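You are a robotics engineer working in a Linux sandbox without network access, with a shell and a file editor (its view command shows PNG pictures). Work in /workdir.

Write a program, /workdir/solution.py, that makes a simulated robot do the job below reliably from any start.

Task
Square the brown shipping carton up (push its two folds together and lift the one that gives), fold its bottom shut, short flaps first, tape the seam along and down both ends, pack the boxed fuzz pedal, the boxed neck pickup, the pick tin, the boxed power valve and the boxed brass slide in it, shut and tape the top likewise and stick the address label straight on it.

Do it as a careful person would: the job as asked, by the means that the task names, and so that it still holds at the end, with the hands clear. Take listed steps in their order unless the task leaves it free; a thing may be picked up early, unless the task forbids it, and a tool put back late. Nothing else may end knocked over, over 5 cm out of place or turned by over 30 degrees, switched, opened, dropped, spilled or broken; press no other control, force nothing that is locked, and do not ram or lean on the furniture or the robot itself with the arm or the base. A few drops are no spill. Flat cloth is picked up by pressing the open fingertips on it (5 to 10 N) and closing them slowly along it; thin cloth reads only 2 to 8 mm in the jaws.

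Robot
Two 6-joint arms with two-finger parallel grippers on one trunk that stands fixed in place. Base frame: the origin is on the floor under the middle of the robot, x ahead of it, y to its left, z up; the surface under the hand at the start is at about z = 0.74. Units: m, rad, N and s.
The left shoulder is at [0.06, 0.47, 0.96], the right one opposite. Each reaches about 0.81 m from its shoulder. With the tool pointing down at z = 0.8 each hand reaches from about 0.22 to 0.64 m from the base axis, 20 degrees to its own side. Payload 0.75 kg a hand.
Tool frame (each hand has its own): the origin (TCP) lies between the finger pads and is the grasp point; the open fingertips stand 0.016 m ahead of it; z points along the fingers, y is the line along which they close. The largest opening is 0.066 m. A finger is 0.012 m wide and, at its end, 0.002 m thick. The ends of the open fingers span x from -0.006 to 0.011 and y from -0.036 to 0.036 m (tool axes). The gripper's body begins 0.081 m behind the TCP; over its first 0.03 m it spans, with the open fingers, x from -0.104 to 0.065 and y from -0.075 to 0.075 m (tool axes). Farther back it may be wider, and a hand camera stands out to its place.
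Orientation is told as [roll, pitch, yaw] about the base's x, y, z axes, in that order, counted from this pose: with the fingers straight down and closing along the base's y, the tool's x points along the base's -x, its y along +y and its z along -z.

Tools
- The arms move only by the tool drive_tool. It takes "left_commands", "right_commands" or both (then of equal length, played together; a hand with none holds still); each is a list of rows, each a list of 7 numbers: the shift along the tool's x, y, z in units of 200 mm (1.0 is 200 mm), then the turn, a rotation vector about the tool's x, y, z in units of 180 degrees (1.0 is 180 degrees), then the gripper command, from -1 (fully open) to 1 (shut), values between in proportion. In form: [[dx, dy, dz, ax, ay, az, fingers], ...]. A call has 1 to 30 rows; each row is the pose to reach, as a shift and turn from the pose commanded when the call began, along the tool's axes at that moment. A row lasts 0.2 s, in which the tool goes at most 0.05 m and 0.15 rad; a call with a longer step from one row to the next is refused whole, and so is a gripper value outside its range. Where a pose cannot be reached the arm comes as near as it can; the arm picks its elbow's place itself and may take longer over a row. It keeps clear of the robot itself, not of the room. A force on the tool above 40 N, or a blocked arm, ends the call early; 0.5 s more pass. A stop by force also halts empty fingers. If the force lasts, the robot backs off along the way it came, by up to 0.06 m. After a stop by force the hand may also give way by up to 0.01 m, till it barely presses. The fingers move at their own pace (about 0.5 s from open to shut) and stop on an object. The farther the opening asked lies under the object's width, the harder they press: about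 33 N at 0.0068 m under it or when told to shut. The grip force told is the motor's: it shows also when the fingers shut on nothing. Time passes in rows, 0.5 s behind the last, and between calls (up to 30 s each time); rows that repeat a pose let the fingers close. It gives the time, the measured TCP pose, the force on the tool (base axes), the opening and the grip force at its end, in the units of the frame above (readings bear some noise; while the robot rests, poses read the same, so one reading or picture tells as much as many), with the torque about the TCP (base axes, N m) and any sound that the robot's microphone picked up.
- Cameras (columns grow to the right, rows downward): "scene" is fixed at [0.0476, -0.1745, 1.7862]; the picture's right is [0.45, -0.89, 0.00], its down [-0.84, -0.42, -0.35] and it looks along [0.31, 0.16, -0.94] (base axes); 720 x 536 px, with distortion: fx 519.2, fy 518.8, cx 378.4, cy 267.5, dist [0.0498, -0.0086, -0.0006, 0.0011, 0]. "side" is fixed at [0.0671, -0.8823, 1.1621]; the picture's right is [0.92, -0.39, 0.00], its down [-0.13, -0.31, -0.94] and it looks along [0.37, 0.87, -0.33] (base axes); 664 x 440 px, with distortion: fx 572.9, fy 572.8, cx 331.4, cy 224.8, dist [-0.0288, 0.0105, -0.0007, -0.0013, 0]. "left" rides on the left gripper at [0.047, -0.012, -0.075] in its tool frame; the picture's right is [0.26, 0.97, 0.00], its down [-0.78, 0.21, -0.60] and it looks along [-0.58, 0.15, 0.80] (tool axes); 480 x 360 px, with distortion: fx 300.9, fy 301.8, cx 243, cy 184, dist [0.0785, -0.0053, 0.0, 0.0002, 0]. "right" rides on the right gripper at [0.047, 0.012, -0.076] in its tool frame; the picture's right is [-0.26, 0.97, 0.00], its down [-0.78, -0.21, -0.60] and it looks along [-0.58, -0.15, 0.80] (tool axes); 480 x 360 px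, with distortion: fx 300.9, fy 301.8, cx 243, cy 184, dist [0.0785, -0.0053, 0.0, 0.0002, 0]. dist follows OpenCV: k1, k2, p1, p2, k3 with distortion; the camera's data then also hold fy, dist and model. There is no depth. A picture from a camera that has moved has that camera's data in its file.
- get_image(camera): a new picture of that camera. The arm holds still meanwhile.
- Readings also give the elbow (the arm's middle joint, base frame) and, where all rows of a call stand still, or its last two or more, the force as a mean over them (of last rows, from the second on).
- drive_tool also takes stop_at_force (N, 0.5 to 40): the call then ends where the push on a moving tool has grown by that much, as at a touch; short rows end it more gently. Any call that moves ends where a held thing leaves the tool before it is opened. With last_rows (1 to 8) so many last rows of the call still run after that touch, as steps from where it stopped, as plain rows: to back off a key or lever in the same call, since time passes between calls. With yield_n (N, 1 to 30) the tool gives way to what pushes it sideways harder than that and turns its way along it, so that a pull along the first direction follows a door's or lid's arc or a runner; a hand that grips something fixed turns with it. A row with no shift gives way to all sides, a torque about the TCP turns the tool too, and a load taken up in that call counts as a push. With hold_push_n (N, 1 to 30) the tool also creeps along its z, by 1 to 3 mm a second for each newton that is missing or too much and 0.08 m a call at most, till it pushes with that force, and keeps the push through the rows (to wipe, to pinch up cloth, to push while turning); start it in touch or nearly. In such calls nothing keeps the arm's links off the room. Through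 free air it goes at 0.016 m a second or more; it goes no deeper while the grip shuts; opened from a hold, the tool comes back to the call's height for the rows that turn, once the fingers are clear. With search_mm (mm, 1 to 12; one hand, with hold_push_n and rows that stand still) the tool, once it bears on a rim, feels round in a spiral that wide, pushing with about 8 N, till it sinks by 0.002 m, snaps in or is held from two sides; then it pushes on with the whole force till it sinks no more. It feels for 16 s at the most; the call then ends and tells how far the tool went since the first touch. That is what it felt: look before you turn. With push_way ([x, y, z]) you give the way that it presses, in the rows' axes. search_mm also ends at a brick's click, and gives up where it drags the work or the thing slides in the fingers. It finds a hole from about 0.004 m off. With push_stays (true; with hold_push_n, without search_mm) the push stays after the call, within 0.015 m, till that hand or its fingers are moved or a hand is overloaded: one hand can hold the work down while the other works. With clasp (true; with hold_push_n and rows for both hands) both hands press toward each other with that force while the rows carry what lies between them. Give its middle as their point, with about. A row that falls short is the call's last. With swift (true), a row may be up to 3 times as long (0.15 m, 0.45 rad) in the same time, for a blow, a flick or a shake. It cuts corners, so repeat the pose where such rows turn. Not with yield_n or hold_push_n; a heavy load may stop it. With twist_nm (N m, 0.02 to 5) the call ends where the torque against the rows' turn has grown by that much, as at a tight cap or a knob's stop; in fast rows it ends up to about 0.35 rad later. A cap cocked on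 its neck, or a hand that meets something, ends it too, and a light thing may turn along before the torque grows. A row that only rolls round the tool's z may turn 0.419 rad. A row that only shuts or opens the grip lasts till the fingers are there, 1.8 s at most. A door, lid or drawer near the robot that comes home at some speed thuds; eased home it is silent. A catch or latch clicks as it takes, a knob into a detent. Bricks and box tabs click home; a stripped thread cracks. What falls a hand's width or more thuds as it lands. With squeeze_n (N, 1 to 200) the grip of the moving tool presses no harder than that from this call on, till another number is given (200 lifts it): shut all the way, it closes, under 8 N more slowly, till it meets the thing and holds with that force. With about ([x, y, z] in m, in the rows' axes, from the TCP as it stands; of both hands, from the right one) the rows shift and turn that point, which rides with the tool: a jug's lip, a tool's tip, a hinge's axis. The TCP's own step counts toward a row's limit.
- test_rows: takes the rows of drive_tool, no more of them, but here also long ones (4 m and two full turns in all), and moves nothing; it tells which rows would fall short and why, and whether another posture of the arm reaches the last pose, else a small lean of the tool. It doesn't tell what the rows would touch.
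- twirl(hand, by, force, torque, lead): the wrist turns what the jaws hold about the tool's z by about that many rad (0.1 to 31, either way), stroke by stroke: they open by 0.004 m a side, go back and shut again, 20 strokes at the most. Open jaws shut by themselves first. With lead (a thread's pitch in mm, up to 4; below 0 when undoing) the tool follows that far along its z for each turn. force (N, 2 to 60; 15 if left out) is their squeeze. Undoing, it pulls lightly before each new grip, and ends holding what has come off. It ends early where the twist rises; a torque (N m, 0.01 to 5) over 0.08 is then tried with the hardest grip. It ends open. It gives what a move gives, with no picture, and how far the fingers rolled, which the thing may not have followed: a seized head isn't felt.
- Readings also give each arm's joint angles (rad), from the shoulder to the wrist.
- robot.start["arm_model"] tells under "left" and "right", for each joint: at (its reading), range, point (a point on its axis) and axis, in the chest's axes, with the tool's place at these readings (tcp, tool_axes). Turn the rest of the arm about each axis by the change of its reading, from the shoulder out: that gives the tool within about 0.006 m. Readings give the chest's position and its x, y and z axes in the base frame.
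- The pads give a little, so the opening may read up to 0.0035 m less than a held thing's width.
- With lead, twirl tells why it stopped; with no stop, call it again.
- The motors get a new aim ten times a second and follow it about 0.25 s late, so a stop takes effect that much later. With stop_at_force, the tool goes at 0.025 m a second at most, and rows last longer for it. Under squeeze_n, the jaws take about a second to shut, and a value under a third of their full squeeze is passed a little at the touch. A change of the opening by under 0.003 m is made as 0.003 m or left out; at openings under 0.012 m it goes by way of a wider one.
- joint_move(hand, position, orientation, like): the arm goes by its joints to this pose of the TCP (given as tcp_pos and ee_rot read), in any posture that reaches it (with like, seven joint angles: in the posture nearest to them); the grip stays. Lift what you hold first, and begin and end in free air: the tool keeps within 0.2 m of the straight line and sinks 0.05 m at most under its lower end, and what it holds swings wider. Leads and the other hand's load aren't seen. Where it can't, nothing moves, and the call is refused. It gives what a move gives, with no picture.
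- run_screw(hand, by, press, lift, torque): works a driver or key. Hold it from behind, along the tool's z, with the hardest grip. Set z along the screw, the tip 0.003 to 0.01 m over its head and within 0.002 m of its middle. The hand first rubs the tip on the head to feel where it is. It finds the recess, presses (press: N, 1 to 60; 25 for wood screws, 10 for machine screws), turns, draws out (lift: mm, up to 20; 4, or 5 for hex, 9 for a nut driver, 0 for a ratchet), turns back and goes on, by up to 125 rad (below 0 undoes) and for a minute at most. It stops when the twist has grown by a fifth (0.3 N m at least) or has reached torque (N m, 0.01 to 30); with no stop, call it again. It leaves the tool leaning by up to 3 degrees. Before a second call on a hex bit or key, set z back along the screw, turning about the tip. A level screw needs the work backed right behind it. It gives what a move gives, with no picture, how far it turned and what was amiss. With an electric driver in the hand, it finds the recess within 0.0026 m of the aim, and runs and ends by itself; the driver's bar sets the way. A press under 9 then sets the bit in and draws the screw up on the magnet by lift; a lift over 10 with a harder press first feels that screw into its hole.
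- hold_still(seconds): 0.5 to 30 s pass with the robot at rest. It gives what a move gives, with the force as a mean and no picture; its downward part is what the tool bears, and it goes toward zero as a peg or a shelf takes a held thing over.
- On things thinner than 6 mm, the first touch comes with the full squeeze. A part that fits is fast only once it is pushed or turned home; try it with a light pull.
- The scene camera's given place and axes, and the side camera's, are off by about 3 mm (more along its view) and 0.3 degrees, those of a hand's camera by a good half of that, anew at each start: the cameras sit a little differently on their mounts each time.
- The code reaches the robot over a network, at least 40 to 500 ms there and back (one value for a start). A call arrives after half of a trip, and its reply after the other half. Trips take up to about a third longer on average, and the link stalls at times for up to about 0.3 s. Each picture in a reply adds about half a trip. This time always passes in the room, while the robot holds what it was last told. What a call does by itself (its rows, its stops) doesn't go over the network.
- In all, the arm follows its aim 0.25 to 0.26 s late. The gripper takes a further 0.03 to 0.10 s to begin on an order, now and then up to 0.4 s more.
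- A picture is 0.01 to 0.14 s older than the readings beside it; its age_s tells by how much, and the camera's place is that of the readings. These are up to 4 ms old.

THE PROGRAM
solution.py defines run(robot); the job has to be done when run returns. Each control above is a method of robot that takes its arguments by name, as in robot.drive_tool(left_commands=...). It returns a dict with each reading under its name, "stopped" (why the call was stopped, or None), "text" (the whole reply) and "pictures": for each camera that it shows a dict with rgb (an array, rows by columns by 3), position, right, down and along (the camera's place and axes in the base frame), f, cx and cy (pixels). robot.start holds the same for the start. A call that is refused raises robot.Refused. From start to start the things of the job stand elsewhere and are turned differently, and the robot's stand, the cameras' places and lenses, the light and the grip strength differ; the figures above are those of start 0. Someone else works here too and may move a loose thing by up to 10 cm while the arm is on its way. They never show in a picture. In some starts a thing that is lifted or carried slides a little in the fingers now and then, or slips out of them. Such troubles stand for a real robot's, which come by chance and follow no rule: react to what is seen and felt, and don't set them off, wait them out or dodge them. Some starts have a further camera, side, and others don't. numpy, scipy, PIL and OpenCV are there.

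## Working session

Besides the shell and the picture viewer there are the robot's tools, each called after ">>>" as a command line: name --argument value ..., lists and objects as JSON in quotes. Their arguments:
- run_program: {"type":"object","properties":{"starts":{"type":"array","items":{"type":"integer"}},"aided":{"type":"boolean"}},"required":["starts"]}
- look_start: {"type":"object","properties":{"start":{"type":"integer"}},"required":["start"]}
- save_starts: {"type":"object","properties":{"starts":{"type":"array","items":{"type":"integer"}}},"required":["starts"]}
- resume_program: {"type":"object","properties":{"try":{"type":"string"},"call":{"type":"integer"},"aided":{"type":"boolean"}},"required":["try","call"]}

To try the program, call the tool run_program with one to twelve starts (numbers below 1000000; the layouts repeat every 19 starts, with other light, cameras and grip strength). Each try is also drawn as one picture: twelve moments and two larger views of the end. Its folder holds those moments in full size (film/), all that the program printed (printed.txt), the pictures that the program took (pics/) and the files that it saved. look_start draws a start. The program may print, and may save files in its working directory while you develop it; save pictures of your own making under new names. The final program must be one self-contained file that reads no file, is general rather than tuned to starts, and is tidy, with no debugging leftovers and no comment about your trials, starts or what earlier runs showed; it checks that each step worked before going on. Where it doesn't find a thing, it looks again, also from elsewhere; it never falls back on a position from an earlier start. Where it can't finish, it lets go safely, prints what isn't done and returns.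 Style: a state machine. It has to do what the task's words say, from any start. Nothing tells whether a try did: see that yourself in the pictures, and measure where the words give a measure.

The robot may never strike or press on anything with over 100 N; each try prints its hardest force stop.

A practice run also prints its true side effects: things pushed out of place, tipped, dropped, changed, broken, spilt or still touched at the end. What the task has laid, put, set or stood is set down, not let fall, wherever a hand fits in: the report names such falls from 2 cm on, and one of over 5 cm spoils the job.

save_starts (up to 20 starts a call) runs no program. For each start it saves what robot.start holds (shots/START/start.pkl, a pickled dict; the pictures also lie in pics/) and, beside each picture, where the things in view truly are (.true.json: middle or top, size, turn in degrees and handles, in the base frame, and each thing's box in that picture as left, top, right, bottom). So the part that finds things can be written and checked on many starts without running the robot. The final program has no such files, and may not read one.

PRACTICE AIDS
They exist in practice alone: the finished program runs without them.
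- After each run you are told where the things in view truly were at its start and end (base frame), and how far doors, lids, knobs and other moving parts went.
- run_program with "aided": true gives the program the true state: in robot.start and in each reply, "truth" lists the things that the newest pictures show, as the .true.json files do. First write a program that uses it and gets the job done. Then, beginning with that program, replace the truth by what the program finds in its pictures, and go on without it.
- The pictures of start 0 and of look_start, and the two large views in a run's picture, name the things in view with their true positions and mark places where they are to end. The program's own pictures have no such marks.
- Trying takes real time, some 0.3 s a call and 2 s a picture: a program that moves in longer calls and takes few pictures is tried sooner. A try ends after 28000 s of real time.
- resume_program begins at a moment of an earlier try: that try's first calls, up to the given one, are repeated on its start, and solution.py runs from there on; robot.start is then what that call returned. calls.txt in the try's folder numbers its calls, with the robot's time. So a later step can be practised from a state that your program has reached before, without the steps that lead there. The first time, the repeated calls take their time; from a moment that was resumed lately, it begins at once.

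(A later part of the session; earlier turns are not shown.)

```bash
cd /workdir && cat src/c_view.py src/d_calib.py src/e_things.py src/f_sight.py src/g_poses.py src/i_run.py
```

```text
# ---------------------------------------------------------------- cameras

class View:
    """A picture with its camera's calibrated pose."""

    def __init__(self, picture, camera, body):
        self.camera = camera
        self.rgb = np.ascontiguousarray(picture["rgb"])
        self.focal = vec(picture["f"], picture.get("fy", picture["f"]))
        self.centre = vec(picture["cx"], picture["cy"])
        self.dist = np.array(picture.get("dist", np.zeros(5)), float)
        self.given = camera_pose(picture)
        if camera in SIDES:
            arm = body.arms[camera]
            self.on_tool, self.opening = arm.camera, arm.opening
            self.q = arm.solve(self.given @ inv(arm.camera), arm.q)[0]
        self.place(body)

    def place(self, body):
        if self.camera in SIDES:
            arm = body.arms[self.camera]
            self.pose = arm.forward(self.q + arm.offset) @ self.on_tool @ arm.mount
        else:
            self.pose = self.given @ body.scene_fix if self.camera == "scene" else self.given

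    def project(self, points):
        local = apply(inv(self.pose), points)
        depth = np.maximum(local[..., 2], 1e-3)
        x, y = np.clip(local[..., 0] / depth, -2, 2), np.clip(local[..., 1] / depth, -2, 2)
        k1, k2, p1, p2, _ = self.dist
        r = x * x + y * y
        scale = 1 + k1 * r + k2 * r * r
        bent = np.stack([x * scale + 2 * p1 * x * y + p2 * (r + 2 * x * x),
                         y * scale + p1 * (r + 2 * y * y) + 2 * p2 * x * y], -1)
        return bent * self.focal + self.centre

    def local_rays(self, pixels):
        plain = ((np.asarray(pixels, float) - self.centre) / self.focal).reshape(-1, 1, 2)
        plain = cv2.undistortPoints(plain, np.eye(3), self.dist).reshape(-1, 2)
        return unit(np.c_[plain, np.ones(len(plain))])

    def on_level(self, pixels, height):
        rays = self.local_rays(pixels) @ self.pose[:3, :3].T
        return self.pose[:3, 3] + rays * (height - self.pose[2, 3]) / rays[:, 2:]

    def inside(self, pixels, margin=2):
        size = np.array(self.rgb.shape[1::-1])
        return ((pixels >= margin) & (pixels <= size - 1 - margin)).all(-1)

    def free(self):
        """Mask of the pixels that the hand's own fingers leave free."""
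        mask = np.full(self.rgb.shape[:2], 255, np.uint8)
        if self.camera in SIDES:
            to_base = self.pose @ inv(self.on_tool)
            for sign in (1, -1):
                outline = [(x, sign * (self.opening / 2 + y), z)
                           for z, xs, ys in ((0.017, (-0.005, 0.01), (-0.001, 0.004)),
                                             (-0.01, (-0.013, 0.018), (0, 0.012)),
                                             (-0.05, (-0.026, 0.03), (0.002, 0.025)))
                           for x in xs for y in ys]
                hull = cv2.convexHull(self.project(apply(to_base, outline)).astype(np.int32))
                cv2.fillConvexPoly(mask, hull, 0)
            mask = cv2.erode(mask, np.ones((11, 11), np.uint8))
        return mask

    def sample(self, points, image=None):
        """The picture's values at a grid of points."""
        pixels = self.project(points).astype(np.float32)
        return cv2.remap(self.rgb if image is None else image, pixels[..., 0], pixels[..., 1], cv2.INTER_LINEAR)


def level_grid(xs, ys, height):
    x, y = np.meshgrid(xs, ys, indexing="ij")
    return np.stack([x, y, np.full_like(x, height)], -1)


# ---------------------------------------------------------------- calibration

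def features(view):
    """SIFT rays and descriptors, of the picture itself and of its view from straight above."""
    grey = cv2.createCLAHE(2.0, (4, 4)).apply(cv2.cvtColor(view.rgb, cv2.COLOR_RGB2GRAY))
    sift = cv2.SIFT_create(700, contrastThreshold=0.025, enable_precise_upscale=True)
    grid = level_grid(np.arange(0.15, 0.85, 0.0012), np.arange(-0.65, 0.7, 0.0012), TABLE + 0.03)
    mask = cv2.erode(view.sample(grid, view.free()), np.ones((5, 5), np.uint8))
    found = []
    for image, free, rectified in ((grey, view.free(), False), (view.sample(grid, grey), mask, True)):
        keys, descriptors = sift.detectAndCompute(image, free)
        if len(keys) < 2:
            found.append((np.zeros((0, 3)), np.zeros((0, 128), np.float32)))
            continue
        pixels = np.array([key.pt for key in keys])
        if rectified:
            pixels = view.project(grid[0, 0] + 0.0012 * np.c_[pixels[:, ::-1], np.zeros(len(keys))])
        found.append((view.local_rays(pixels), np.sqrt(descriptors / descriptors.sum(1, keepdims=True))))
    return found


def crossing(origin_a, ray_a, origin_b, ray_b):
    """Where two rays pass each other, how far they miss, and their lengths up to there."""
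    normal, base = np.cross(ray_a, ray_b), origin_b - origin_a
    square = np.maximum((normal ** 2).sum(-1), 1e-6)
    far_a = (np.cross(base, ray_b) * normal).sum(-1) / square
    far_b = (np.cross(base, ray_a) * normal).sum(-1) / square
    point = (origin_a + ray_a * far_a[:, None] + origin_b + ray_b * far_b[:, None]) / 2
    return point, (base * normal).sum(-1) / np.sqrt(square), far_a, far_b


def match_views(views):
    """Pairs of rays from two views that show the same spot of the bench."""
    found = [features(view) for view in views]
    pairs = []
    for (i, a), (j, b) in itertools.combinations(enumerate(views), 2):
        for (rays_a, desc_a), (rays_b, desc_b) in zip(found[i], found[j]):
            if min(len(rays_a), len(rays_b)) < 2:
                continue
            distance = np.sqrt(np.maximum(2 - 2 * desc_a @ desc_b.T, 0))
            two = np.partition(distance, 1, axis=1)[:, :2]
            best = distance.argmin(1)
            keep = (two[:, 0] < 0.82 * two[:, 1]) & (distance.argmin(0)[best] == np.arange(len(best)))
            ra, rb = rays_a[keep], rays_b[best[keep]]
            wa, wb = ra @ a.pose[:3, :3].T, rb @ b.pose[:3, :3].T
            point, miss, far_a, far_b = crossing(a.pose[:3, 3], wa, b.pose[:3, 3], wb)
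            good = ((np.abs(miss) < 0.06) & (np.minimum(far_a, far_b) > 0.1) & ((wa * wb).sum(1) < 0.99)
                    & (np.abs(point - (0.5, 0, 0.85)) < (0.4, 0.8, 0.22)).all(1))
            pairs += [(i, j, *u, *v) for u, v in zip(ra[good][:40], rb[good][:40])]
    return np.array(pairs).reshape(-1, 8)


def nudge(values):
    return frame(values[:3], rot(values[3:]))


def calibrate(body, views):
    """Finds the joints' zero errors and the cameras' mounting errors from overlapping pictures."""
    pairs = match_views(views)
    first, second = pairs[:, 0].astype(int), pairs[:, 1].astype(int)
    per_arm = [1.8 * DEG] * 6 + [0.0012] * 3 + [0.2 * DEG] * 3
    spread = np.array(per_arm * 2 + [0.0025, 0.0025, 0.004] + [0.3 * DEG] * 3)

    def misses(scaled):
        values = scaled * spread
        for arm, own in zip(body.arms.values(), (values[:12], values[12:24])):
            arm.offset, arm.mount = own[:6], nudge(own[6:])
        body.scene_fix = nudge(values[24:])
        for view in views:
            view.place(body)
        poses = np.array([view.pose for view in views])
        a, b = poses[first], poses[second]
        _, miss, far_a, far_b = crossing(a[:, :3, 3], np.einsum("nij,nj->ni", a[:, :3, :3], pairs[:, 2:5]),
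                                         b[:, :3, 3], np.einsum("nij,nj->ni", b[:, :3, :3], pairs[:, 5:]))
        return miss / np.hypot(np.clip(far_a, 0.2, 0.6), np.clip(far_b, 0.2, 0.6))

    before = {side: arm.offset.copy() for side, arm in body.arms.items()}
    scaled = np.zeros(len(spread))
    for scale in (0.03, 0.015, 0.008, 0.004, 0.003, 0.003):
        weight = 0.35 / scale / np.sqrt(1 + (misses(scaled) / scale) ** 4)
        scaled = least_squares(lambda s: np.r_[weight * misses(s), s], scaled, max_nfev=3, diff_step=1e-4).x
    agreed = np.abs(misses(scaled)) < 0.006
    for side, arm in body.arms.items():
        arm.aim_q = arm.aim_q + arm.offset - before[side]
    cameras = np.array([view.camera for view in views])
    return {name: int((agreed & ((cameras[first] == name) | (cameras[second] == name))).sum())
            for name in (*SIDES, "scene")}



# ---------------------------------------------------------------- the things of the job
# A carton's frame has x across it (away from the robot), y along its seam (to the left) and z up.
# It lies on the bench under the middle of a lying carton, and at the rim of a standing one.
# Stances: lying as an open "tube" (flat at rack 0), "bottom" up, on its "side" with the bottom shut, "top" up.
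# Rack is the angle between the walls; flaps tells how far the near, far, left and right one are folded in (degrees).

Carton = collections.namedtuple("Carton", "stance pose rack flaps", defaults=(90, (0, 0, 0, 0)))

LONG, WIDE, DEEP = 0.102, 0.072, 0.051      # half sizes, to the middle of the board
FLAP, BOARD = 0.07, 0.002
LEVELS = {"tube": TABLE, "bottom": TABLE + 2 * DEEP + FLAP, "side": TABLE, "top": TABLE + BOARD + 2 * DEEP}
GOODS = {"pickup": (0.092, 0.044, 0.030), "slide": (0.070, 0.030, 0.030), "pedal": (0.105, 0.054, 0.048),
         "valve": (0.088, 0.036, 0.036), "tin": (0.062, 0.046, 0.020)}
LABEL, FEEDER_TOP = (0.09, 0.06), 0.815
GUN_HEIGHT = 0.029                                          # of the middle of the lying tape gun
ROLLER, ROLLER_RADIUS = vec(0.1415, -0.049, 0), 0.012       # in its frame, x to its nose


class Sight:
    def __init__(self, body):
        self.body = body


# ---------------------------------------------------------------- hand poses, in the frames of the things

def leaning(toward, lean, closing, point=(0, 0, 0)):
    """A hand with its fingertips at a point and its wrist leaning by some degrees toward a side."""
    return tool(np.array(point, float), -Z * np.cos(lean * DEG) - toward * np.sin(lean * DEG), closing, TIP)


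def touching(hand, normal):
    """Moves a hand off a face so far that the rim of its fingertips just touches."""
    return shifted(hand, normal * (np.abs(normal @ hand[:3, :3]) @ (0.006, 0.002, 0)))


def flap_point(hinge, outward, angle, radius, lift=0.0):
    """A point on the outer face of a flap that is folded in by some degrees, and the normal there."""
    cos, sin = np.cos(angle * DEG), np.sin(angle * DEG)
    normal = outward * cos + Z * sin
    return hinge + radius * (Z * cos - outward * sin) + normal * (BOARD + lift), normal


def at_fold(y, z, lean, opening=0.0):
    """A hand whose right fingertip is at a fold of the flat carton."""
    hand = leaning(Y, lean, Y, (0, y, z))
    return shifted(hand, hand[:3, 1] * opening / 2)


def on_short_flap(sign, angle, radius, lift=0.0):
    point, normal = flap_point(vec(0.008, sign * LONG, -0.004), sign * Y, angle, radius, lift)
    return touching(leaning(sign * Y, 30, Y, point), normal)


def inside_long_flap(sign, angle, lift=0.0):
    """The left (1) or right (-1) hand on the inner face of the far or near long flap."""
    point, normal = flap_point(sign * WIDE * X, sign * X, angle, 0.058, -2 * BOARD - lift)
    return touching(leaning(sign * Y, 33, -sign * X, point), -normal)


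def straddling(angle, height, back=0.0, aside=0.0):
    """The left hand astride the near long flap, with its inner finger on the short flap."""
    hand = touching(leaning(Y, 39, -X, (-WIDE, 0.056, height)), Z)
    return turned(hand, Y * angle * DEG, vec(-WIDE, 0, -BOARD)) @ frame((0, aside, -back))


def on_near_flap(angle, lift=0.0, y=-0.05):
    """The right hand forking the edge of the near long flap."""
    point = (-WIDE - BOARD + 0.068 * np.sin(angle * DEG), y, 0.058 * np.cos(angle * DEG) + BOARD + lift)
    return touching(leaning(-Y, 30, X, point), Z)


def on_far_flap(angle, lift=0.0, y=-0.05):
    """The right hand forking the edge of the far long flap."""
    point, _ = flap_point(vec(WIDE, y, 0), X, angle, 0.057)
    overhang = max(0, -0.013 * np.sin(angle * DEG))
    return touching(leaning(-Y, 35, X, point + (overhang - 0.014, 0, lift)), Z)


def at_corners(carton, diagonal, wide=0.0, back=0.0):
    """Both hands, 0.04 m open, round two opposite upright edges of a standing carton."""
    hands = []
    for sign in (1, -1):
        out = sign * unit(diagonal * carton[:3, 0] + carton[:3, 1])
        corner = apply(carton, (sign * diagonal * (WIDE + BOARD), sign * (LONG + BOARD), -0.022))
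        hand = leaning(unit(out / 2 + sign * Y), 25, diagonal * sign * np.cross(Z, out), corner + out * (wide - 0.015))
        hands.append(hand @ frame((0, 0, -back)))
    return hands


def prongs(point, roll, out=0.0, tilt=17):
    """Both hands with their open fingertips on the carton's ends."""
    hands = []
    for sign in (1, -1):
        hand = touching(leaning(sign * Y, 90 - tilt, sign * X, point + sign * Y * (LONG + BOARD + out)), sign * Y)
        hands.append(turned(hand, Y * roll * DEG, point))
    return hands


GUN_GRIP = leaning(X, 4, -Y, (-0.047, -0.018, -0.023))


def gun_on_nose(share):
    """The tape gun on its way from lying flat (0) to standing on its roller (1), so that it cannot droop."""
    axes = rot(-Z * 18 * DEG * share ** 2) @ rot(Y * 45 * DEG * share ** 0.8) @ rot(X * 74 * DEG * share ** 1.2)
    rim = ROLLER - Z * GUN_HEIGHT
    return frame(rim - axes @ rim + Z * (ROLLER_RADIUS - 0.003) * norm(axes[2, :2]), axes)


def taping(y, z, pitch, cant=0.0):
    """The right hand with the gun's roller in the plane of the seam and its nose pitched down."""
    nose = -Z * np.sin(pitch * DEG) - Y * np.cos(pitch * DEG)
    axes = rot(Y * cant * DEG) @ np.column_stack([nose, np.cross(-X, nose), -X])
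    return frame(vec(0, y, z) - axes @ ROLLER, axes) @ GUN_GRIP


def at_label(y, z, pitch, opening=0.0):
    """The right hand from the side at the label's free end, its lower fingertip at y and z."""
    hand = tool(vec(-0.034, y, z), vec(-0.05, np.cos(pitch * DEG), -np.sin(pitch * DEG)), Z, TIP)
    return shifted(hand, hand[:3, 1] * opening / 2)


def under_label(angle, opening):
    """The same hand with the label's edge on its lower finger, the label tipped about its other edge."""
    edge = vec(1 - 2 * np.cos(angle * DEG), 2 * np.sin(angle * DEG)) * LABEL[1] / 2
    return at_label(*(edge + 0.016 * vec(np.cos(42 * DEG), -np.sin(42 * DEG))), 42, opening)


def run(robot):
    job = Job(robot)
    state = job.survey
    while state:
        state = state()
```

```bash
cd /workdir && cat exp/aid.py build.py lg.sh sm.sh ed.py vis.py
```

```text
import pickle,base64,zlib,traceback,os
STATE=None;FROM=None;UNTIL=None;TRUE=True;VERB=0
np.set_printoptions(precision=3,suppress=True,linewidth=200)
LOG=open('log.txt','w');NAMES=dict(pickup='boxed neck pickup',slide='boxed brass slide',pedal='boxed fuzz pedal',valve='boxed power valve',tin='pick tin')
def log(*a): print(*a,file=LOG);LOG.flush()
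def say(*a): print(*a);log(*a)
def truth(r):
    t=r.get('truth',[]); t=t['things'] if isinstance(t,dict) else t
    return {o['name'].replace('brown shipping carton','c'):o for o in t}
def flaps(T): return ' '.join('%s=%.0f'%(k[2:].replace(' flap','').replace(' bottom','B').replace(' top','T').replace(' wall','W'),o['now']) for k,o in sorted(T.items()) if 'now' in o and abs(o['now'])>.6)
class Spy:
    def __init__(s,r): s.r=r;s.n=0;s.T={};s.start=r.start;s.Refused=r.Refused;s.t=r.start['time_s']
    def get_image(s,camera):
        s.n+=1;r=s.r.get_image(camera=camera);s.T.update(truth(r));s.last=truth(r);return r
    def __getattr__(s,k):
        def f(**kw):
            r=getattr(s.r,k)(**kw);s.n+=1;s.t=r.get('time_s',s.t)
            if 'left_tcp_pos' in r:
                fr=[x for x in traceback.extract_stack() if x.name not in('f','play','line','both','swing','settle','fingers','move','roll','bear')][-1]
                s.job.body.left.read(r);s.job.body.right.read(r)
                log('%3d %6.1f %s:%d'%(s.n,s.t,fr.name,fr.lineno),*['| %s%s e%s F%s g%.4f'%(a[0],m.tip,((m.tip-apply(m.aim,Z*TIP))*1e3).round().astype(int),m.force.round().astype(int),m.opening) for a,m in s.job.body.arms.items() if a+'_commands' in kw],r.get('heard',''),r['stopped'] or '')
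                if VERB and fr.name in VERB.split() and not any(x.name in('settle','swing') for x in traceback.extract_stack()):
                    s.T={}
                    for c in s.cams: s.get_image(c)
                    c=s.T.get('c',{});log('      #%d'%s.n,flaps(s.T),'|',c.get('centre'),c.get('yaw'),c.get('tilt'))
            return r
        return f
def peek(job,tag='',cams=('scene','side')):
    R=job.body.robot;R.T={}
    for c in cams:
        if c!='side' or 'side' in job.cams: R.get_image(c)
    c=R.T.get('c',{});say('  @',R.n,tag,flaps(R.T),'|',c.get('centre'),c.get('yaw'),c.get('tilt'));return R.T
def views_with_truth(sight,kind,cams=('scene','left','right'),guess=None):
    R=sight.body.robot;R.T={};V=[sight.body.look(c) for c in cams]
    if sight.side and len(cams)==3 and 'c' not in R.T: R.get_image('side')
    sight.known.update(R.T)
    if not os.environ.get('DRY'): pickle.dump(dict(kind=kind,views=[vars(v) for v in V],truth=R.T,guess=guess,q={s:(a.q+a.offset,a.opening) for s,a in sight.body.arms.items()}),open('see_%05d_%s.pkl'%(R.t*10,kind),'wb'))
    return R.T
def body_of(T):
    if 'c' in T: return T['c']
    o=T['c inside'];y=o['yaw']*DEG;p=np.array(o.get('top') or o['centre']);return dict(centre=list(p+.043*vec(-np.sin(y),np.cos(y),0)),yaw=o['yaw'])
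def near_yaw(yaw,guess): return yaw_of(guess)+wrap(yaw-yaw_of(guess),np.pi)
def rack_of(T):
    w=[o['now'] for k,o in T.items() if k in('c left wall','c right wall')];return w[0]*DEG if w else np.pi/2
def true_carton(T,guess):
    c=body_of(T);r=rack_of(T);z=c['centre'][2];tilt=c.get('tilt',0);lying=tilt<45 or tilt>135
    now=lambda n,e,d=0: T.get('c %s %s flap'%(n,e),{}).get('now',d)
    stance=('side' if max(now(n,'bottom') for n in('front','back','left','right'))>60 or (guess.stance in('side','bottom') and guess.flaps[0]>60) or guess.stance=='side' else 'tube') if lying else 'bottom' if z>.83 else 'top'
    if 'c left wall' not in T and 'c right wall' not in T: r=np.pi-T['c back wall']['now']*DEG if 'c back wall' in T else guess.rack*DEG
    F=flat_frame(*c['centre'][:2],LEVELS[stance],near_yaw((c['yaw']+90)*DEG,guess.pose))
    if lying: return Carton(stance,F@frame((0,-.072*np.cos(r),0)),r/DEG)
    up=stance=='top';F=F@frame(.072*vec(np.sin(r)*(-1 if up else 1),-np.cos(r),0))
    return Carton(stance,F,180-r/DEG if up else r/DEG,tuple(now(n,stance,d) for n,d in zip((('back','front') if up else('front','back'))+('left','right'),guess.flaps)))
class TrueSight:
    known={}
    def __init__(s,body): s.body=body;s.side='side' in body.robot.start['pictures']
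    def tray(s,views):
        T=s.known=s.body.robot.T;o=T.get('order tray');p=o['centre'][:2] if o else np.array(T['boxed fuzz pedal']['centre'][:2])-(.085,.035)
        if not os.environ.get('DRY'): pickle.dump(dict(kind='survey',views=[vars(v) for v in views],truth=T),open('see_survey.pkl','wb'))
        return flat_frame(*p,TABLE,0)
    def carton(s,expected,last):
        T=views_with_truth(s,'carton',guess=tuple(expected));C=true_carton(T,expected)
        log('  carton',C.stance,C.pose[:2,3],round(yaw_of(C.pose)/DEG),round(C.rack),np.round(C.flaps),'off',(inv(expected.pose)@C.pose)[:2,3],T.get('c',{}).get('tilt'));return C
    def gun(s,guess):
        o=views_with_truth(s,'gun',('scene','right')).get('red tape gun') or s.known['red tape gun'];log('  gun',o['centre'],o['yaw'],o['tilt']);return flat_frame(*o['centre'][:2],.769,o['yaw']*DEG)
    def good(s,name,guess,near=False):
        o=(views_with_truth(s,'good_'+name,('left',),guess).get(NAMES[name]) if near else None) or s.known[NAMES[name]];F=flat_frame(*o['centre'][:2],o['foot_top_z'][1],o['yaw']*DEG)
        if near:
            F=flat_frame(*F[:3,3],near_yaw(yaw_of(F),guess))
            if gap(F,guess)[0]>.003: say('  MOVED',name,F[:3,3]-guess[:3,3])
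        return F
    def held_gun(s,guess):
        views_with_truth(s,'heldgun',('scene','right'),guess);gunat(s.body.robot.job,'  heldgun',log);return guess
    def label(s,guess):
        o=views_with_truth(s,'label',('scene','right')).get('address label') or s.known['address label'];return flat_frame(*o['centre'],(o['yaw']+90)*DEG)
    def held_label(s,guess):
        o=views_with_truth(s,'held',('scene','left'),guess).get('address label') or s.known['address label'];F=flat_frame(*o['centre'],(o['yaw']+90)*DEG);log('  held',o,(inv(guess)@F)[:3,3],yaw_of(inv(guess)@F)/DEG);return F
def gunat(job,tag,say=say):
    R=job.body.robot;R.T={};R.get_image('right')
    if 'red tape gun' not in R.T: R.get_image('scene')
    o=R.T.get('red tape gun')
    if not o: return say(tag,'unseen')
    G=job.right.pose@inv(GUN_GRIP);c=apply(inv(G),o['centre']);h=apply(inv(G),o['handles'][0]);d=unit(h-c)
    say('%s tilt %d exp %.0f | centre'%(tag,o['tilt'],np.arccos(G[2,2])/DEG),(c*1e3).round(),'handle',(h*1e3).round(),'droop %.1f twist %.1f gap %.4f'%(np.arcsin(d[2])/DEG,np.arctan2(-d[1],-d[0])/DEG,job.right.opening))
def lab(job,tag,cams=('side','left')):
    R=job.body.robot;R.T={}
    for c in cams: R.get_image(c)
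    o=R.T.get('address label',{});say('  @',R.n,tag,{k:v for k,v in o.items() if k in('centre','yaw','tilt','foot_top_z')},job.right.tip.round(3),job.right.opening)
def dump(job,state):
    b=job.body;R=b.robot;b.robot=None;rep=b.reply;b.reply=None
    d=dict(job={k:(tuple(v) if isinstance(v,Carton) else v) for k,v in vars(job).items() if k not in('body','left','right','sight')},body={k:v for k,v in vars(b).items() if k not in('left','right','arms')},arms={s:vars(a) for s,a in b.arms.items()},sight={k:v for k,v in vars(job.sight).items() if k not in('body','views')},state=state,t=R.t)
    if not os.environ.get('DRY'): pickle.dump(d,open('st_%05d_%s.pkl'%(round(R.t*10),state),'wb'))
    b.robot=R;b.reply=rep
def load(R):
    d=pickle.loads(zlib.decompress(base64.b64decode(STATE)));job=Job.__new__(Job);b=job.body=Body.__new__(Body);vars(b).update(d['body']);b.robot=R;b.arms={}
    for s in SIDES:
        a=Arm.__new__(Arm);vars(a).update(d['arms'][s]);b.arms[s]=a;setattr(b,s,a);setattr(job,s,a)
    vars(job).update({k:Carton(*v) if k in('carton','expected') and v else v for k,v in d['job'].items()});job.sight=Sight.__new__(Sight);vars(job.sight).update(d['sight']);job.sight.body=b;b.take(R.start);return job,d['state']
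def run(robot):
    global Sight
    if TRUE: Sight=TrueSight
    R=Spy(robot)
    if STATE: job,name=load(R)
    else: job,name=Job(R),'survey';job.cams=list(robot.start['pictures'])
    state=getattr(job,FROM or name);first=True;count=collections.Counter();R.job=job;R.cams=[c for c in('scene','side') if c in job.cams]
    while state:
        if state.__name__!='inspect': dump(job,state.__name__)
        count[state.__name__]+=1
        if count[state.__name__]>dict(inspect=60,pack=7).get(state.__name__,4): say('TOO OFTEN',state.__name__);break
        if UNTIL and not first and state.__name__ in UNTIL.split(): break
        log('==',state.__name__,R.t);first=False
        if os.environ.get('DRY'): robot.state=state.__name__;robot.job=job
        try: state=state()
        except Trouble as e:
            say('TROUBLE',e,[(x.name,x.lineno) for x in traceback.extract_tb(e.__traceback__)][1:3]);peek(job)
            if os.environ.get('DRY'): raise
            break
    if hasattr(job,'agreed') and not STATE: log('agreed',job.agreed,*[a.offset/DEG for a in job.body.arms.values()])
# build.py            -> final solution.py
# build.py aid [exp/x.py] [st=run/prefix] [FROM=.. UNTIL=.. TRUE=0]
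import sys,glob,base64,zlib,pickle,os
s=''.join(open(f).read() for f in sorted(glob.glob('src/*.py')))
open('lib.py','w').write(s)
if len(sys.argv)>1:
    s+='\n'+open('exp/aid.py').read()
    for a in sys.argv[2:]:
        if a.startswith('st='):
            r,n=a[3:].split('/');f=sorted(glob.glob('runs/%s/st_*%s*.pkl'%(r.replace(':','_start') if ':' in r else r+'*',n)))[0];d=pickle.load(open(f,'rb'))
            s+='\nSTATE=%r\n'%base64.b64encode(zlib.compress(open(f,'rb').read()))
            calls=[l.split() for l in open(os.path.dirname(f)+'/calls.txt')]
            print(f,'-> resume',os.path.basename(os.path.dirname(f)),'call',[c[0] for c in calls if abs(float(c[1])-d['t'])<.051 and c[3]!='get_image'])
        elif '=' in a:
            k,v=a.split('=');s+='\n%s=%r\n'%(k,int(v) if v.isdigit() else v)
        else: s+='\n'+open(a).read()
open('solution.py','w').write(s)
# lg.sh run:start state occurrence [from to]
awk -v s="$2" -v n="${3:-1}" '/^==/{on=0; if($2==s && ++c==n) on=1} on' runs/${1/:/_start}/log.txt | sed -e 's/  */ /g' -e 's/0\.\([0-9]\)/.\1/g' -e 's/\[ /[/g' -e 's/ \]/]/g' -e 's/^ //' -e 's/the commanded pose.*//' | cut -d' ' -f1,3- | sed -n "${4:-1},${5:-999}p" | cut -c1-150
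for d in runs/$1*; do echo "## $d"; grep -h "^==\|  carton\|heldgun\|TROUBLE\|TOO\|MOVED" $d/log.txt | grep -v "== inspect" | sed -e "s/{'name.*'centre'//" -e "s/'size.*'yaw'//" -e "s/'foot_top.*}//" -e 's/ off.*//' -e 's/  */ /g' -e 's/0\.\([0-9]\)/.\1/g' -e 's/\. / /g' -e 's/ carton//' -e 's/\[ *-*0 -*0 -*0 -*0\.\]//' -e 's/\[0 0 0 0\]//'| awk '/^==/{printf "\n%s:",$2;next}{printf "%s",$0}' | tail -n ${2:-40} | cut -c1-230 | paste -sd'|' ; done
def sub(f,*pairs):
    s=open(f).read()
    for a,b in zip(pairs[::2],pairs[1::2]):
        assert s.count(a)==1,(s.count(a),a)
        s=s.replace(a,b)
    open(f,'w').write(s)
J='src/h_job.py';P='src/g_poses.py';B='src/b_arm.py';S='src/f_sight.py';AID='exp/aid.py'
# helpers for offline vision work
import pickle,glob,sys,os,json,time
from lib import *
import lib
np.set_printoptions(precision=3,suppress=True,linewidth=200)
def mkview(d):
    v=View.__new__(View);vars(v).update(d);return v
def see(f):
    d=pickle.load(open(f,'rb'));d['views']=[mkview(v) for v in d['views']];return d
def patch(v,c,r=.17,size=330,img=None):
    p=v.project(np.array(c));s=v.focal[0]*r/norm(v.pose[:3,3]-c);k=size/2/s
    M=np.array([[k,0,size/2-k*p[0]],[0,k,size/2-k*p[1]]]);return cv2.warpAffine(v.rgb if img is None else img,M,(size,size),flags=cv2.INTER_CUBIC),M
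def sheet(ims,cols,f='v/a.png'):
    h=max(i.shape[0] for i in ims);w=max(i.shape[1] for i in ims);S=np.zeros((h*((len(ims)+cols-1)//cols),w*cols,3),np.uint8)
    for k,i in enumerate(ims): S[k//cols*h:k//cols*h+i.shape[0],k%cols*w:k%cols*w+i.shape[1]]=i
    cv2.imwrite(f,S[...,::-1])
if os.path.exists('v/a.png'): os.remove('v/a.png')
```

```bash
cd /workdir && bash lg.sh 078:13 tape 1 | tail -n 22; echo; bash lg.sh 078:2 tape 1 | sed -n 14,40p; ls runs/078_start13/st_* runs/078_start4/st_* runs/078_start13/film | head -50
```

```text
199 take_gun:1016 | r[.573 -.367 .972] e[2 4 0] F[-4 1 0] g.0661 
200 take_gun:1016 | r[.517 -.426 .924] e[2 6 -1] F[-4 0 0] g.0661 
gun -.344, .769] -1.0 0
203 take_gun:1019 | r[.391 -.366 .815] e[-1 0 -1] F[4 0 -3] g.0400 
204 take_gun:1020 | r[.391 -.366 .815] e[-1 0 0] F[0 0 -3] g.0400 
205 take_gun:1021 | r[.389 -.36 .749] e[3 -1 2] F[1 0 2] g.0400 
206 take_gun:1022 | r[.388 -.359 .747] e[1 0 1] F[-1 -1 0] g.0400 
207 take_gun:1022 | r[.386 -.359 .746] e[0 0 0] F[1 1 2] g.0400 
208 take_gun:1023 | r[.386 -.359 .746] e[-1 0 0] F[3 -1 8] g.0217 
209 take_gun:1025 | r[.473 -.355 .908] e[1 1 2] F[1 0 1] g.0217 
210 take_gun:1027 | r[.476 -.358 1.123] e[1 -1 -3] F[1 -1 -7] g.0217 
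211 tape:1072 | r[.495 -.173 1.157] e[-1 2 -4] F[-5 -2 -5] g.0217 
heldgun 89 exp 89 | centre [5. 1. -2.] handle [-89. -16. 0.] droop 1.1 twist 1.1 gap .0217
215 tape:1074 | r[.535 -.081 1.053] e[1 1 -4] F[0 0 -1] g.0217 
216 lay:1067 | r[.518 -.073 1.051] e[2 1 -6] F[10 0 -6] g.0220 
217 lay:1067 | r[.512 -.07 1.051] e[0 2 -5] F[10 0 -7] g.0226 
218 lay:1067 | r[.502 -.065 1.058] e[-2 4 -7] F[11 0 -8] g.0238 
219 lay:1067 | r[.495 -.064 1.046] e[-2 1 -2] F[6 -2 -1] g.0241 
220 lay:1067 | r[.487 -.058 1.049] e[-3 4 -8] F[10 -1 -8] g.0258 
TROUBLE tape does not take [('tape', 1076), ('lay', 1065)]
@ backB=90 backW=90 frontB=90 leftB=90 leftW=90 rightB=90 | [.349, -.103, .861] -25.0 90
agreed 2104, 'right': 1576, 'scene': 621} [-.886 -.05 -.387 2.086 .708 -1.516] [1.217 .094 -.301 -2.855 -.449 -.463]

267 take_gun:1027 | r[.444 -.357 1.124] e[0 0 -2] F[1 -1 -7] g.0218 
268 tape:1072 | r[.493 -.177 1.159] e[-3 1 -2] F[-5 -2 -6] g.0218 
heldgun 92 exp 89 | centre [-1. -1. 1.] handle [-93. -19. 6.] droop 3.3 twist 11.1 gap .0218
272 tape:1074 | r[.534 -.086 1.053] e[0 0 -3] F[0 -1 -2] g.0218 
273 lay:1067 | r[.518 -.078 1.051] e[2 -1 -6] F[10 0 -6] g.0218 rip 
274 lay:1067 | r[.514 -.077 1.08] e[2 -1 -6] F[6 -2 -8] g.0223 rip 
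275 tape:1077 | r[.479 -.058 1.134] e[1 2 -7] F[6 3 -5] g.0217 
276 lay:1067 | r[.475 -.057 1.119] e[-3 3 3] F[1 -1 7] g.0217 
277 lay:1067 | r[.474 -.056 1.118] e[-3 4 0] F[1 0 1] g.0217 
278 lay:1067 | r[.468 -.055 1.119] e[-1 1 0] F[4 1 6] g.0217 rip 
279 lay:1067 | r[.44 -.042 1.119] e[-3 1 0] F[5 2 3] g.0217 rip 
280 lay:1067 | r[.404 -.024 1.119] e[-3 3 0] F[4 3 2] g.0217 rip 
281 lay:1067 | r[.368 -.01 1.118] e[-4 1 0] F[3 3 3] g.0217 rip 
282 tape:1079 | l[.295 -.001 .945] e[2 -2 -1] F[2 -6 -1] g.0395 
283 tape:1080 | l[.398 .047 .954] e[0 -1 -2] F[-5 4 -1] g.0395 
284 tape:1082 | l[.383 .019 .931] e[-2 -2 0] F[-2 3 0] g.0395 
285 tape:1083 | l[.387 .021 .929] e[2 0 -1] F[3 -3 1] g.0395 
286 tape:1083 | l[.386 .022 .929] e[0 1 -2] F[5 -3 -1] g.0395 
287 tape:1083 | l[.386 .022 .929] e[0 1 -2] F[1 -2 -2] g.0395 
288 tape:1084 | l[.385 .021 .911] e[0 0 -5] F[2 1 12] g.0395 rip 
289 lay:1067 | r[.267 .039 1.101] e[-2 1 -2] F[2 0 7] g.0217 
290 lay:1067 | r[.265 .039 1.101] e[-4 2 -1] F[1 0 8] g.0217 
291 lay:1067 | r[.259 .044 1.099] e[-2 2 -3] F[2 -4 6] g.0218 
292 lay:1067 | r[.266 .041 1.1] e[-11 7 0] F[0 3 8] g.0220 
293 lay:1067 | r[.265 .041 1.099] e[-4 3 0] F[1 1 8] g.0221 
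TROUBLE tape does not take [('tape', 1085), ('lay', 1065)]
@ backB=90 backW=93 frontB=90 leftB=90 leftW=87 rightB=90 rightW=87 | [.345, -.107, .861] -24.0 90
runs/078_start13/st_00000_survey.pkl
runs/078_start13/st_00426_centre.pkl
runs/078_start13/st_00567_square.pkl
runs/078_start13/st_01020_stand_up.pkl
runs/078_start13/st_01362_square.pkl
runs/078_start13/st_01697_stand_up.pkl
runs/078_start13/st_02015_fold_short.pkl
runs/078_start13/st_02526_fold_long.pkl
runs/078_start13/st_02949_turn_to_tape.pkl
runs/078_start13/st_03166_tape.pkl
runs/078_start4/st_00000_survey.pkl
runs/078_start4/st_00402_centre.pkl
runs/078_start4/st_00535_centre.pkl
runs/078_start4/st_00655_square.pkl
runs/078_start4/st_01100_stand_up.pkl
runs/078_start4/st_01414_fold_short.pkl
runs/078_start4/st_01927_fold_long.pkl
runs/078_start4/st_02342_turn_to_tape.pkl
runs/078_start4/st_02539_tape.pkl

runs/078_start13/film:
00_0s.png
01_21s.png
02_48s.png
03_79s.png
04_102s.png
05_134s.png
06_160s.png
07_189s.png
08_225s.png
09_295s.png
10_334s.png
11_363s.png
```

```bash
cd /workdir && cat dry.py; cat exp/w1.py
```

```text
# dry.py [starts...] : run solution.py (aid build) against an ideal kinematic robot and report clearances
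import pickle,sys,io,contextlib,traceback,os,collections
import numpy as np
from scipy.spatial.transform import Rotation
os.environ['DRY']='1';src=open('solution.py').read().replace('trail = rubbing *','trail = 0 *');LAY=pickle.load(open('layouts.pkl','rb'));os.chdir('v')
LIM=float(os.environ.get('LIM',.006))
def boxpts(x,y,z,n=(3,3,2)): return np.array(np.meshgrid(*[np.linspace(*r,k) for r,k in zip((x,y,z),n)])).reshape(3,-1).T
def hand(g):
    P={}
    P['finger']=np.array([(sx*w,s*(g/2+t*k),-b) for b,w,t in((-.016,.006,.002),(-.003,.0095,.006),(.01,.013,.01),(.035,.021,.02),(.05,.025,.023),(.078,.025,.023)) for s in(1,-1) for sx in(1,0,-1) for k in(0,1)])
    P['rail']=boxpts((-.017,.017),(-.075,.075),(-.1,-.078),(2,11,2))
    P['d405']=boxpts((-.115,-.05),(-.03,.03),(-.135,-.095),(4,3,2));P['cam']=boxpts((.045,.065),(-.025,.025),(-.095,-.072),(2,3,2))
    P['wrist']=boxpts((-.035,.035),(-.035,.035),(-.23,-.1),(2,2,5));return P
def sdbox(p,c,h):
    d=np.abs(p-c)-h;return np.linalg.norm(np.maximum(d,0),axis=1)+np.minimum(d.max(1),0)
def sdcyl(p,c,r,h):
    d=np.c_[np.linalg.norm(p[:,:2]-c[:2],axis=1)-r,np.abs(p[:,2]-c[2])-h];return np.linalg.norm(np.maximum(d,0),axis=1)+np.minimum(d.max(1),0)
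A=np.array;SEEN=set()
def one(start):
    ns={};exec(compile(src,'solution.py','exec'),ns);F=ns['flat_frame'];ap=ns['apply'];inv=ns['inv'];DEG=ns['DEG']
    st=pickle.load(open('../shots/%s/start.pkl'%start,'rb'));L=LAY[int(start)]
    T=A(L['order tray']['centre'][:2]) if 'order tray' in L else A(L['address label']['centre'][:2])+(.068,.722)
    g=L.get('red tape gun');G=F(*g['centre'][:2],.769,g['yaw']*DEG) if g else F(T[0]+.01,T[1]-.57,.769,4*DEG)
    goods={n:F(T[0]+x,T[1]+y,.744+ns['GOODS'][n][2],w*DEG) for n,x,y,w in(('pedal',.085,.035,-88),('pickup',.002,.04,-93),('tin',-.08,.05,-85),('valve',.065,-.063,1),('slide',-.065,-.052,-4))}
    card=F(T[0]+.275,T[1]-.26,.74,9.5*DEG)@ns['frame'](axes=ns['rot'](A([0,12*DEG,0])))
    gunpts=np.r_[[(.038+.054*np.cos(a),.011+.054*np.sin(a),z) for a in np.arange(0,6.28,.4) for z in(-.028,.028)],[(.1415+.011*np.cos(a),-.049+.011*np.sin(a),z) for a in np.arange(0,6.28,.8) for z in(-.026,.026)],boxpts((-.153,-.025),(-.029,-.007),(-.012,.012),(5,2,2))]
    def gunsd(p):
        p=ap(inv(G),p);return np.minimum.reduce([sdcyl(p,A([.038,.011,0]),.054,.029),sdcyl(p,A([.1415,-.049,0]),.012,.028),sdbox(p,A([-.089,-.018,0]),A([.064,.011,.012])),sdbox(p,A([.06,-.025,0]),A([.075,.02,.029]))])
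    obst={'table':lambda p:sdbox(p,A([T[0]+.31,0,.64]),A([.5,2,.1])),'platform':lambda p:sdbox(p,A([-.12,0,.745]),A([.3,.8,.1])),'tray':lambda p:sdbox(p,A([*T,.746]),A([.135,.11,.006])),
          'feeder':lambda p:sdbox(p,A([T[0]-.03,T[1]-.722,.777]),A([.059,.06,.0375])),'card':lambda p:sdbox(ap(inv(card),p),A([.01,0,.2]),A([.01,.22,.2]))}
    worst={}
    class Dry:
        long_flaps=(0,0)
        def __init__(s,b): pass
        def tray(s,*a): return F(*T,.74,0)
        def carton(s,e,last):
            c=L.get('brown shipping carton')
            if last is None and c: return ns['Carton']('tube',F(*c['centre'][:2],.74,(c['yaw']+90)*DEG)@ns['frame']((0,-.07,0)),2)
            if os.environ.get('RACK') and e.stance=='bottom' and last.stance=='tube': return e._replace(rack=78,pose=e.pose@F(.01,0,0,.2))
            if os.environ.get('RACK') and e.stance=='tube' and e.rack>70 and last.rack<10: return e._replace(rack=50,pose=e.pose@F(.0,0.03,0,.1))
            if os.environ.get('RACK') and e.flaps[0]==50 and last.flaps[0]<=0: return e._replace(flaps=(24,0,87,78))
            return e
        def gun(s,*a): return G
        def good(s,n,*a): return goods[n]
        def held_label(s,g): return g
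        def held_gun(s,g): return g
        def label(s,*a): return F(T[0]-.068,T[1]-.722,.815,0)
    ns['TrueSight']=Dry;ns['calibrate']=lambda b,v:{'left':999,'right':999,'scene':999};ns['TRUE']=1;ns['STIFFNESS']*=1000
    class Fake:
        Refused=ValueError
        def __init__(s):
            s.arms={k:ns['Arm'](st,k) for k in ns['SIDES']};s.t=0;s.g={k:.066 for k in s.arms};s.calls=0;s.state=''
            if ns.get('STATE'):
                import zlib,base64;d=pickle.loads(zlib.decompress(base64.b64decode(ns['STATE'])))['arms']
                for k,a in s.arms.items(): a.q=d[k]['q'];s.g[k]=d[k]['opening'];a.offset=d[k]['offset']
            s.start={**st,**s.reply()}
        def reply(s):
            r={'stopped':None,'time_s':round(s.t,1),'text':'','heard':'rip snap'}
            for k,a in s.arms.items():
                P=a.forward(a.q);r[k+'_tcp_pos']=P[:3,3];r[k+'_ee_rot']=Rotation.from_matrix(P[:3,:3]@np.diag([-1.,1,-1])).as_euler('xyz')
                r[k+'_joint angles']=np.insert(a.q,2,0);r[k+'_ft_force']=np.zeros(3);r[k+'_finger_gap']=s.g[k];r[k+'_grasp_force']=0;r[k+'_ft_torque']=np.zeros(3)
            return r
        def note(s,key,d):
            fr=[x for x in traceback.extract_stack() if x.filename=='solution.py' and x.name not in('f','play','line','both','swing','settle','fingers','move','roll','lay','bear')][-1]
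            key=(s.state+('T' if s.job.carton and s.job.carton.stance=='top' else ''),)+key
            if d<worst.get(key,(9,))[0]: worst[key]=(d,fr.lineno)
        def check(s):
            job=s.job;H={k:{n:ap(a.forward(a.q+a.offset),p) for n,p in hand(s.g[k]).items()} for k,a in s.arms.items()};O=dict(obst)
            held=job.right.weight>3
            if held: H['right']['gun']=ap(s.arms['right'].forward(s.arms['right'].q+s.arms['right'].offset)@inv(ns['GUN_GRIP']),gunpts)
            else: O['gun']=gunsd
            for n in job.to_pack: O[n]=lambda p,n=n:sdbox(ap(inv(goods[n]),p),A([0,0,-ns['GOODS'][n][2]/2]),A(ns['GOODS'][n])/2)
            if job.carton is not None and job.carton.pose[2,3]>.8 and s.state in('fold_short','fold_long','tape','label'):
                C=job.carton.pose;O['carton']=lambda p:sdbox(ap(inv(C),p),A([0,0,-.1]),A([.074,.104,.1]))
            for k in H:
                for n,p in H[k].items():
                    for o,sd in O.items():
                        if n=='finger' and(o in('table','carton') or o=='gun' and s.state=='tape' or s.state=='pack' and o in('tray',job.to_pack[0])): continue
                        d=sd(p).min()
                        if d<LIM-.009*(n=='gun' and o=='table')-.004*(o=='carton')-.005*(o=='carton' and n=='gun')-.004*(o=='tray' and n=='finger'): s.note((k[0],n,o),d)
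            a,b=(np.vstack(list(H[k].values())) for k in H)
            if np.linalg.norm(a.mean(0)-b.mean(0))<.4:
                d=np.linalg.norm(a[:,None]-b[None],axis=2).min()
                if d<LIM+.012: s.note(('hands',),d-.012)
        def drive_tool(s,left_commands=None,right_commands=None,**o):
            s.calls+=1;P={k:a.forward(a.q) for k,a in s.arms.items()};rows={k:r for k,r in(('left',left_commands),('right',right_commands)) if r};n=len(list(rows.values())[0])
            for i in range(n):
                for k in rows:
                    a=s.arms[k];r=rows[k][i];q,e=a.solve(P[k]@ns['frame'](A(r[:3])*.2,ns['rot'](A(r[3:6])*np.pi)),a.q);j=abs(q-a.q).max();a.q=q;s.g[k]=(1-r[6])*.033
                    if s.state=='pack' and k=='left' and r[6]==1: s.g[k]=ns['GOODS'][s.job.to_pack[0]][1]
                    if k=='right' and s.state=='tape' and r[6]==1: s.g[k]=.022
                    if abs(q[4])<.3 and not any(x.name=='swing' for x in traceback.extract_stack()): s.note((k[0],'q4'),abs(q[4])/DEG/1e3)
                    sl=a.slack(q+a.offset)
                    if sl<.02 and s.state!='survey': s.note((k[0],'slack',str((q/DEG).round().astype(int)[2:]) if 0 else ''),sl)
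                s.check()
            s.t+=n*.2+.7;return s.reply()
        def get_image(s,camera): s.sz=0;return {'pictures':{camera:st['pictures'].get(camera,st['pictures']['scene'])},'truth':[]}
        def test_rows(s,**k): return {'text':''}
        def hold_still(s,seconds): return s.reply()
    f=Fake()
    try:
        with contextlib.redirect_stdout(io.StringIO()): ns['run'](f)
        print('start',start,T,'dry ok: %.0f s, %d calls'%(f.t,f.calls))
    except Exception:
        print('start',start,T,f.state,''.join([l for l in traceback.format_exc().splitlines(True) if '^^' not in l and '~~' not in l][-7:]),{k:(a.q*57.3).round() for k,a in f.arms.items()})
    by=collections.defaultdict(list)
    for k,(d,l) in worst.items(): by[k[0]].append('%s %.0f@%d'%('-'.join(k[1:]),d*1e3,l));SEEN.add(l)
    for k,v in by.items(): print('   ',k,'; '.join(v))
for s in sys.argv[1:] or['11']: one(s)
if os.environ.get('SRC','1')=='1':
    for l in sorted(SEEN): print(l,src.split('\n')[l-1].strip()[:90])
def gunat(job,tag):
    R=job.body.robot;R.T={};R.get_image('right')
    if 'red tape gun' not in R.T: R.get_image('scene')
    o=R.T.get('red tape gun')
    if not o: return say(tag,'unseen')
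    G=job.right.pose@inv(GUN_GRIP);c=apply(inv(G),o['centre']);h=apply(inv(G),o['handles'][0]);d=unit(h-c)
    say('%s tilt %d exp %.0f | centre'%(tag,o['tilt'],np.arccos(G[2,2])/DEG),(c*1e3).round(),'handle',(h*1e3).round(),'droop %.1f twist %.1f gap %.4f'%(np.arcsin(d[2])/DEG,np.arctan2(-d[1],-d[0])/DEG,job.right.opening))
def trials(self):
    body, arm = self.body, self.right
    body.swing(right=arm.posture(arm.peering(self.gun @ gun_tipped(20), self.gun[:3, 3], 0.3), -1))
    self.gun = self.sight.gun(self.gun)
    way, above = self.gun_way()
    body.line(right=way[0] @ frame((0, 0, -0.07)), openings=dict(right=0.04), free=True)
    body.settle(sides=["right"])
    body.line(right=way[0], speed=0.08, free=True)
    body.settle(sides=["right"])
    gunat(self,'open')
    body.fingers(arm, 0, rows=5, squeeze_n=200)
    gunat(self,'shut');say(body.reply['right_grasp_force'])
    arm.carry(2.5, apply(inv(GUN_GRIP), (-0.055, 0, 0)), apply(inv(GUN_GRIP), ROLLER))
    for w in way[1::2]:
        body.line(right=w, speed=0.1, holding=True);gunat(self,'way')
    arm.carry(4.0, apply(inv(GUN_GRIP), (0.02, 0, 0)), arm.point)
    low=arm.aim_q
    for t in (.1,.25,.5,1):
        body.swing(right=low+(above-low)*t);gunat(self,'up %s'%t)
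Job.trials=trials
```

```bash
cd /workdir && ls runs/078_start13/ runs/078_start13/pics | tail -n 50 | tr '\n' ' '; for s in 13 4 9 17; do echo "## $s"; bash lg.sh 078:$s tape 1 | tail -n 11 | head -n 10| cut -c1-120; done
```

```text
106_scene.json 106_scene.png 107_left.json 107_left.png 108_right.json 108_right.png 132_scene.json 132_scene.png 133_left.json 133_left.png 134_right.json 134_right.png 151_scene.json 151_scene.png 152_left.json 152_left.png 153_right.json 153_right.png 181_scene.json 181_scene.png 182_left.json 182_left.png 183_right.json 183_right.png 209_scene.json 209_scene.png 210_left.json 210_left.png 211_right.json 211_right.png 222_scene.json 222_scene.png 223_left.json 223_left.png 224_right.json 224_right.png 233_scene.json 233_scene.png 234_right.json 234_right.png 245_scene.json 245_scene.png 246_right.json 246_right.png 247_right.json 247_right.png 254_scene.json 254_scene.png 255_side.json 255_side.png ## 13
211 tape:1072 | r[.495 -.173 1.157] e[-1 2 -4] F[-5 -2 -5] g.0217 
heldgun 89 exp 89 | centre [5. 1. -2.] handle [-89. -16. 0.] droop 1.1 twist 1.1 gap .0217
215 tape:1074 | r[.535 -.081 1.053] e[1 1 -4] F[0 0 -1] g.0217 
216 lay:1067 | r[.518 -.073 1.051] e[2 1 -6] F[10 0 -6] g.0220 
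217 lay:1067 | r[.512 -.07 1.051] e[0 2 -5] F[10 0 -7] g.0226 
218 lay:1067 | r[.502 -.065 1.058] e[-2 4 -7] F[11 0 -8] g.0238 
219 lay:1067 | r[.495 -.064 1.046] e[-2 1 -2] F[6 -2 -1] g.0241 
220 lay:1067 | r[.487 -.058 1.049] e[-3 4 -8] F[10 -1 -8] g.0258 
TROUBLE tape does not take [('tape', 1076), ('lay', 1065)]
@ backB=90 backW=90 frontB=90 leftB=90 leftW=90 rightB=90 | [.349, -.103, .861] -25.0 90
## 4
190 tape:1072 | r[.541 -.139 1.16] e[-3 1 -2] F[-6 -2 -5] g.0218 
heldgun 92 exp 90 | centre [-5. 4. -8.] handle [-99. -13. -4.] droop 2.6 twist 1.4 gap .0218
194 tape:1074 | r[.581 -.049 1.057] e[1 -2 1] F[1 0 -2] g.0218 
195 lay:1067 | r[.563 -.039 1.054] e[1 0 -2] F[12 1 -6] g.0221 
196 lay:1067 | r[.557 -.036 1.056] e[2 0 -1] F[13 1 -5] g.0228 
197 lay:1067 | r[.547 -.029 1.061] e[-1 3 -4] F[12 2 -7] g.0236 
198 lay:1067 | r[.54 -.029 1.05] e[-1 1 3] F[7 -2 0] g.0241 
199 lay:1067 | r[.532 -.022 1.051] e[-1 4 -5] F[13 1 -8] g.0255 
TROUBLE tape does not take [('tape', 1076), ('lay', 1065)]
@ backB=90 backW=92 frontB=90 leftB=90 leftW=88 rightB=90 | [.394, -.071, .861] -23.0 90
## 9
212 tape:1072 | r[.491 -.147 1.157] e[-3 -1 -4] F[-6 -2 -5] g.0217 
heldgun 90 exp 89 | centre [7. -3. 3.] handle [-85. -20. 6.] droop 1.8 twist 1.8 gap .0217
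216 tape:1074 | r[.535 -.055 1.056] e[3 -3 -1] F[1 0 -2] g.0217 
217 lay:1067 | r[.519 -.047 1.053] e[5 -2 -4] F[10 -1 -7] g.0218 
218 lay:1067 | r[.515 -.044 1.053] e[4 -1 -4] F[11 0 -7] g.0223 
219 lay:1067 | r[.506 -.039 1.06] e[0 2 -6] F[10 0 -8] g.0235 
220 lay:1067 | r[.5 -.037 1.046] e[1 0 -1] F[6 -3 -1] g.0238 
221 lay:1067 | r[.49 -.03 1.05] e[-1 4 -7] F[11 0 -8] g.0253 
TROUBLE tape does not take [('tape', 1076), ('lay', 1065)]
@ backB=90 backW=93 frontB=90 leftB=90 leftW=87 rightB=90 rightW=87 | [.343, -.074, .861] -24.0 90
## 17
180 tape:1072 | r[.488 -.1 1.158] e[-1 -2 -3] F[0 -1 -7] g.0218 
heldgun 92 exp 90 | centre [-6. -4. -4.] handle [-100. -21. 0.] droop 2.2 twist 1.5 gap .0218
184 tape:1074 | r[.53 -.007 1.056] e[1 -1 0] F[1 0 -2] g.0218 
185 lay:1067 | r[.507 .006 1.056] e[-4 4 -1] F[9 3 -6] g.0231 
186 lay:1067 | r[.5 .011 1.056] e[-5 5 -1] F[10 2 -5] g.0241 
187 lay:1067 | r[.491 .017 1.063] e[-6 7 -3] F[8 3 -7] g.0252 
188 lay:1067 | r[.486 .018 1.051] e[-4 5 4] F[5 -2 0] g.0257 
189 lay:1067 | r[.479 .021 1.052] e[-3 4 -5] F[11 3 -9] g.0270 
TROUBLE tape does not take [('tape', 1076), ('lay', 1065)]
@ backB=90 backW=93 frontB=90 leftB=90 leftW=87 rightB=90 | [.34, -.026, .862] -25.0 90
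```

```bash
cd /workdir && cat crop.py mont.py | head -30; ls runs/078_start13/ runs/078_start4/pics | tail -n 12 | tr '\n' ' '; python3 - <<'E'
import cv2,numpy as np,glob
ims=[]
for s in (13,4,9,17):
    f=sorted(glob.glob('runs/078_start%d/pics/*side.png'%s))
    print(s,f[-2:])
E
```

```text
import sys
from PIL import Image
f,x0,y0,x1,y1,s,o=sys.argv[1],*map(int,sys.argv[2:6]),float(sys.argv[6]),sys.argv[7]
im=Image.open(f).crop((x0,y0,x1,y1)); im=im.resize((int(im.width*s),int(im.height*s)),Image.LANCZOS); im.save(o)
import sys
from PIL import Image,ImageDraw
out=sys.argv[1];cols=int(sys.argv[2]);w=int(sys.argv[3]);fs=sys.argv[4:]
ims=[Image.open(f).convert('RGB') for f in fs]
ims=[i.resize((w,int(i.height*w/i.width)),Image.LANCZOS) for i in ims]
h=max(i.height for i in ims);rows=(len(ims)+cols-1)//cols
W=Image.new('RGB',(w*cols,h*rows))
for k,i in enumerate(ims):
    ImageDraw.Draw(i).text((3,3),fs[k].split('/')[-1][:-4],fill=(0,255,0))
    W.paste(i,((k%cols)*w,(k//cols)*h))
W.save(out)
207_right.json 207_right.png 221_scene.json 221_scene.png 222_right.json 222_right.png 223_right.json 223_right.png 230_scene.json 230_scene.png 231_side.json 231_side.png 13 ['runs/078_start13/pics/000_side.png', 'runs/078_start13/pics/255_side.png']
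4 ['runs/078_start4/pics/000_side.png', 'runs/078_start4/pics/231_side.png']
9 ['runs/078_start9/pics/000_side.png', 'runs/078_start9/pics/256_side.png']
17 ['runs/078_start17/pics/000_side.png', 'runs/078_start17/pics/220_side.png']
```

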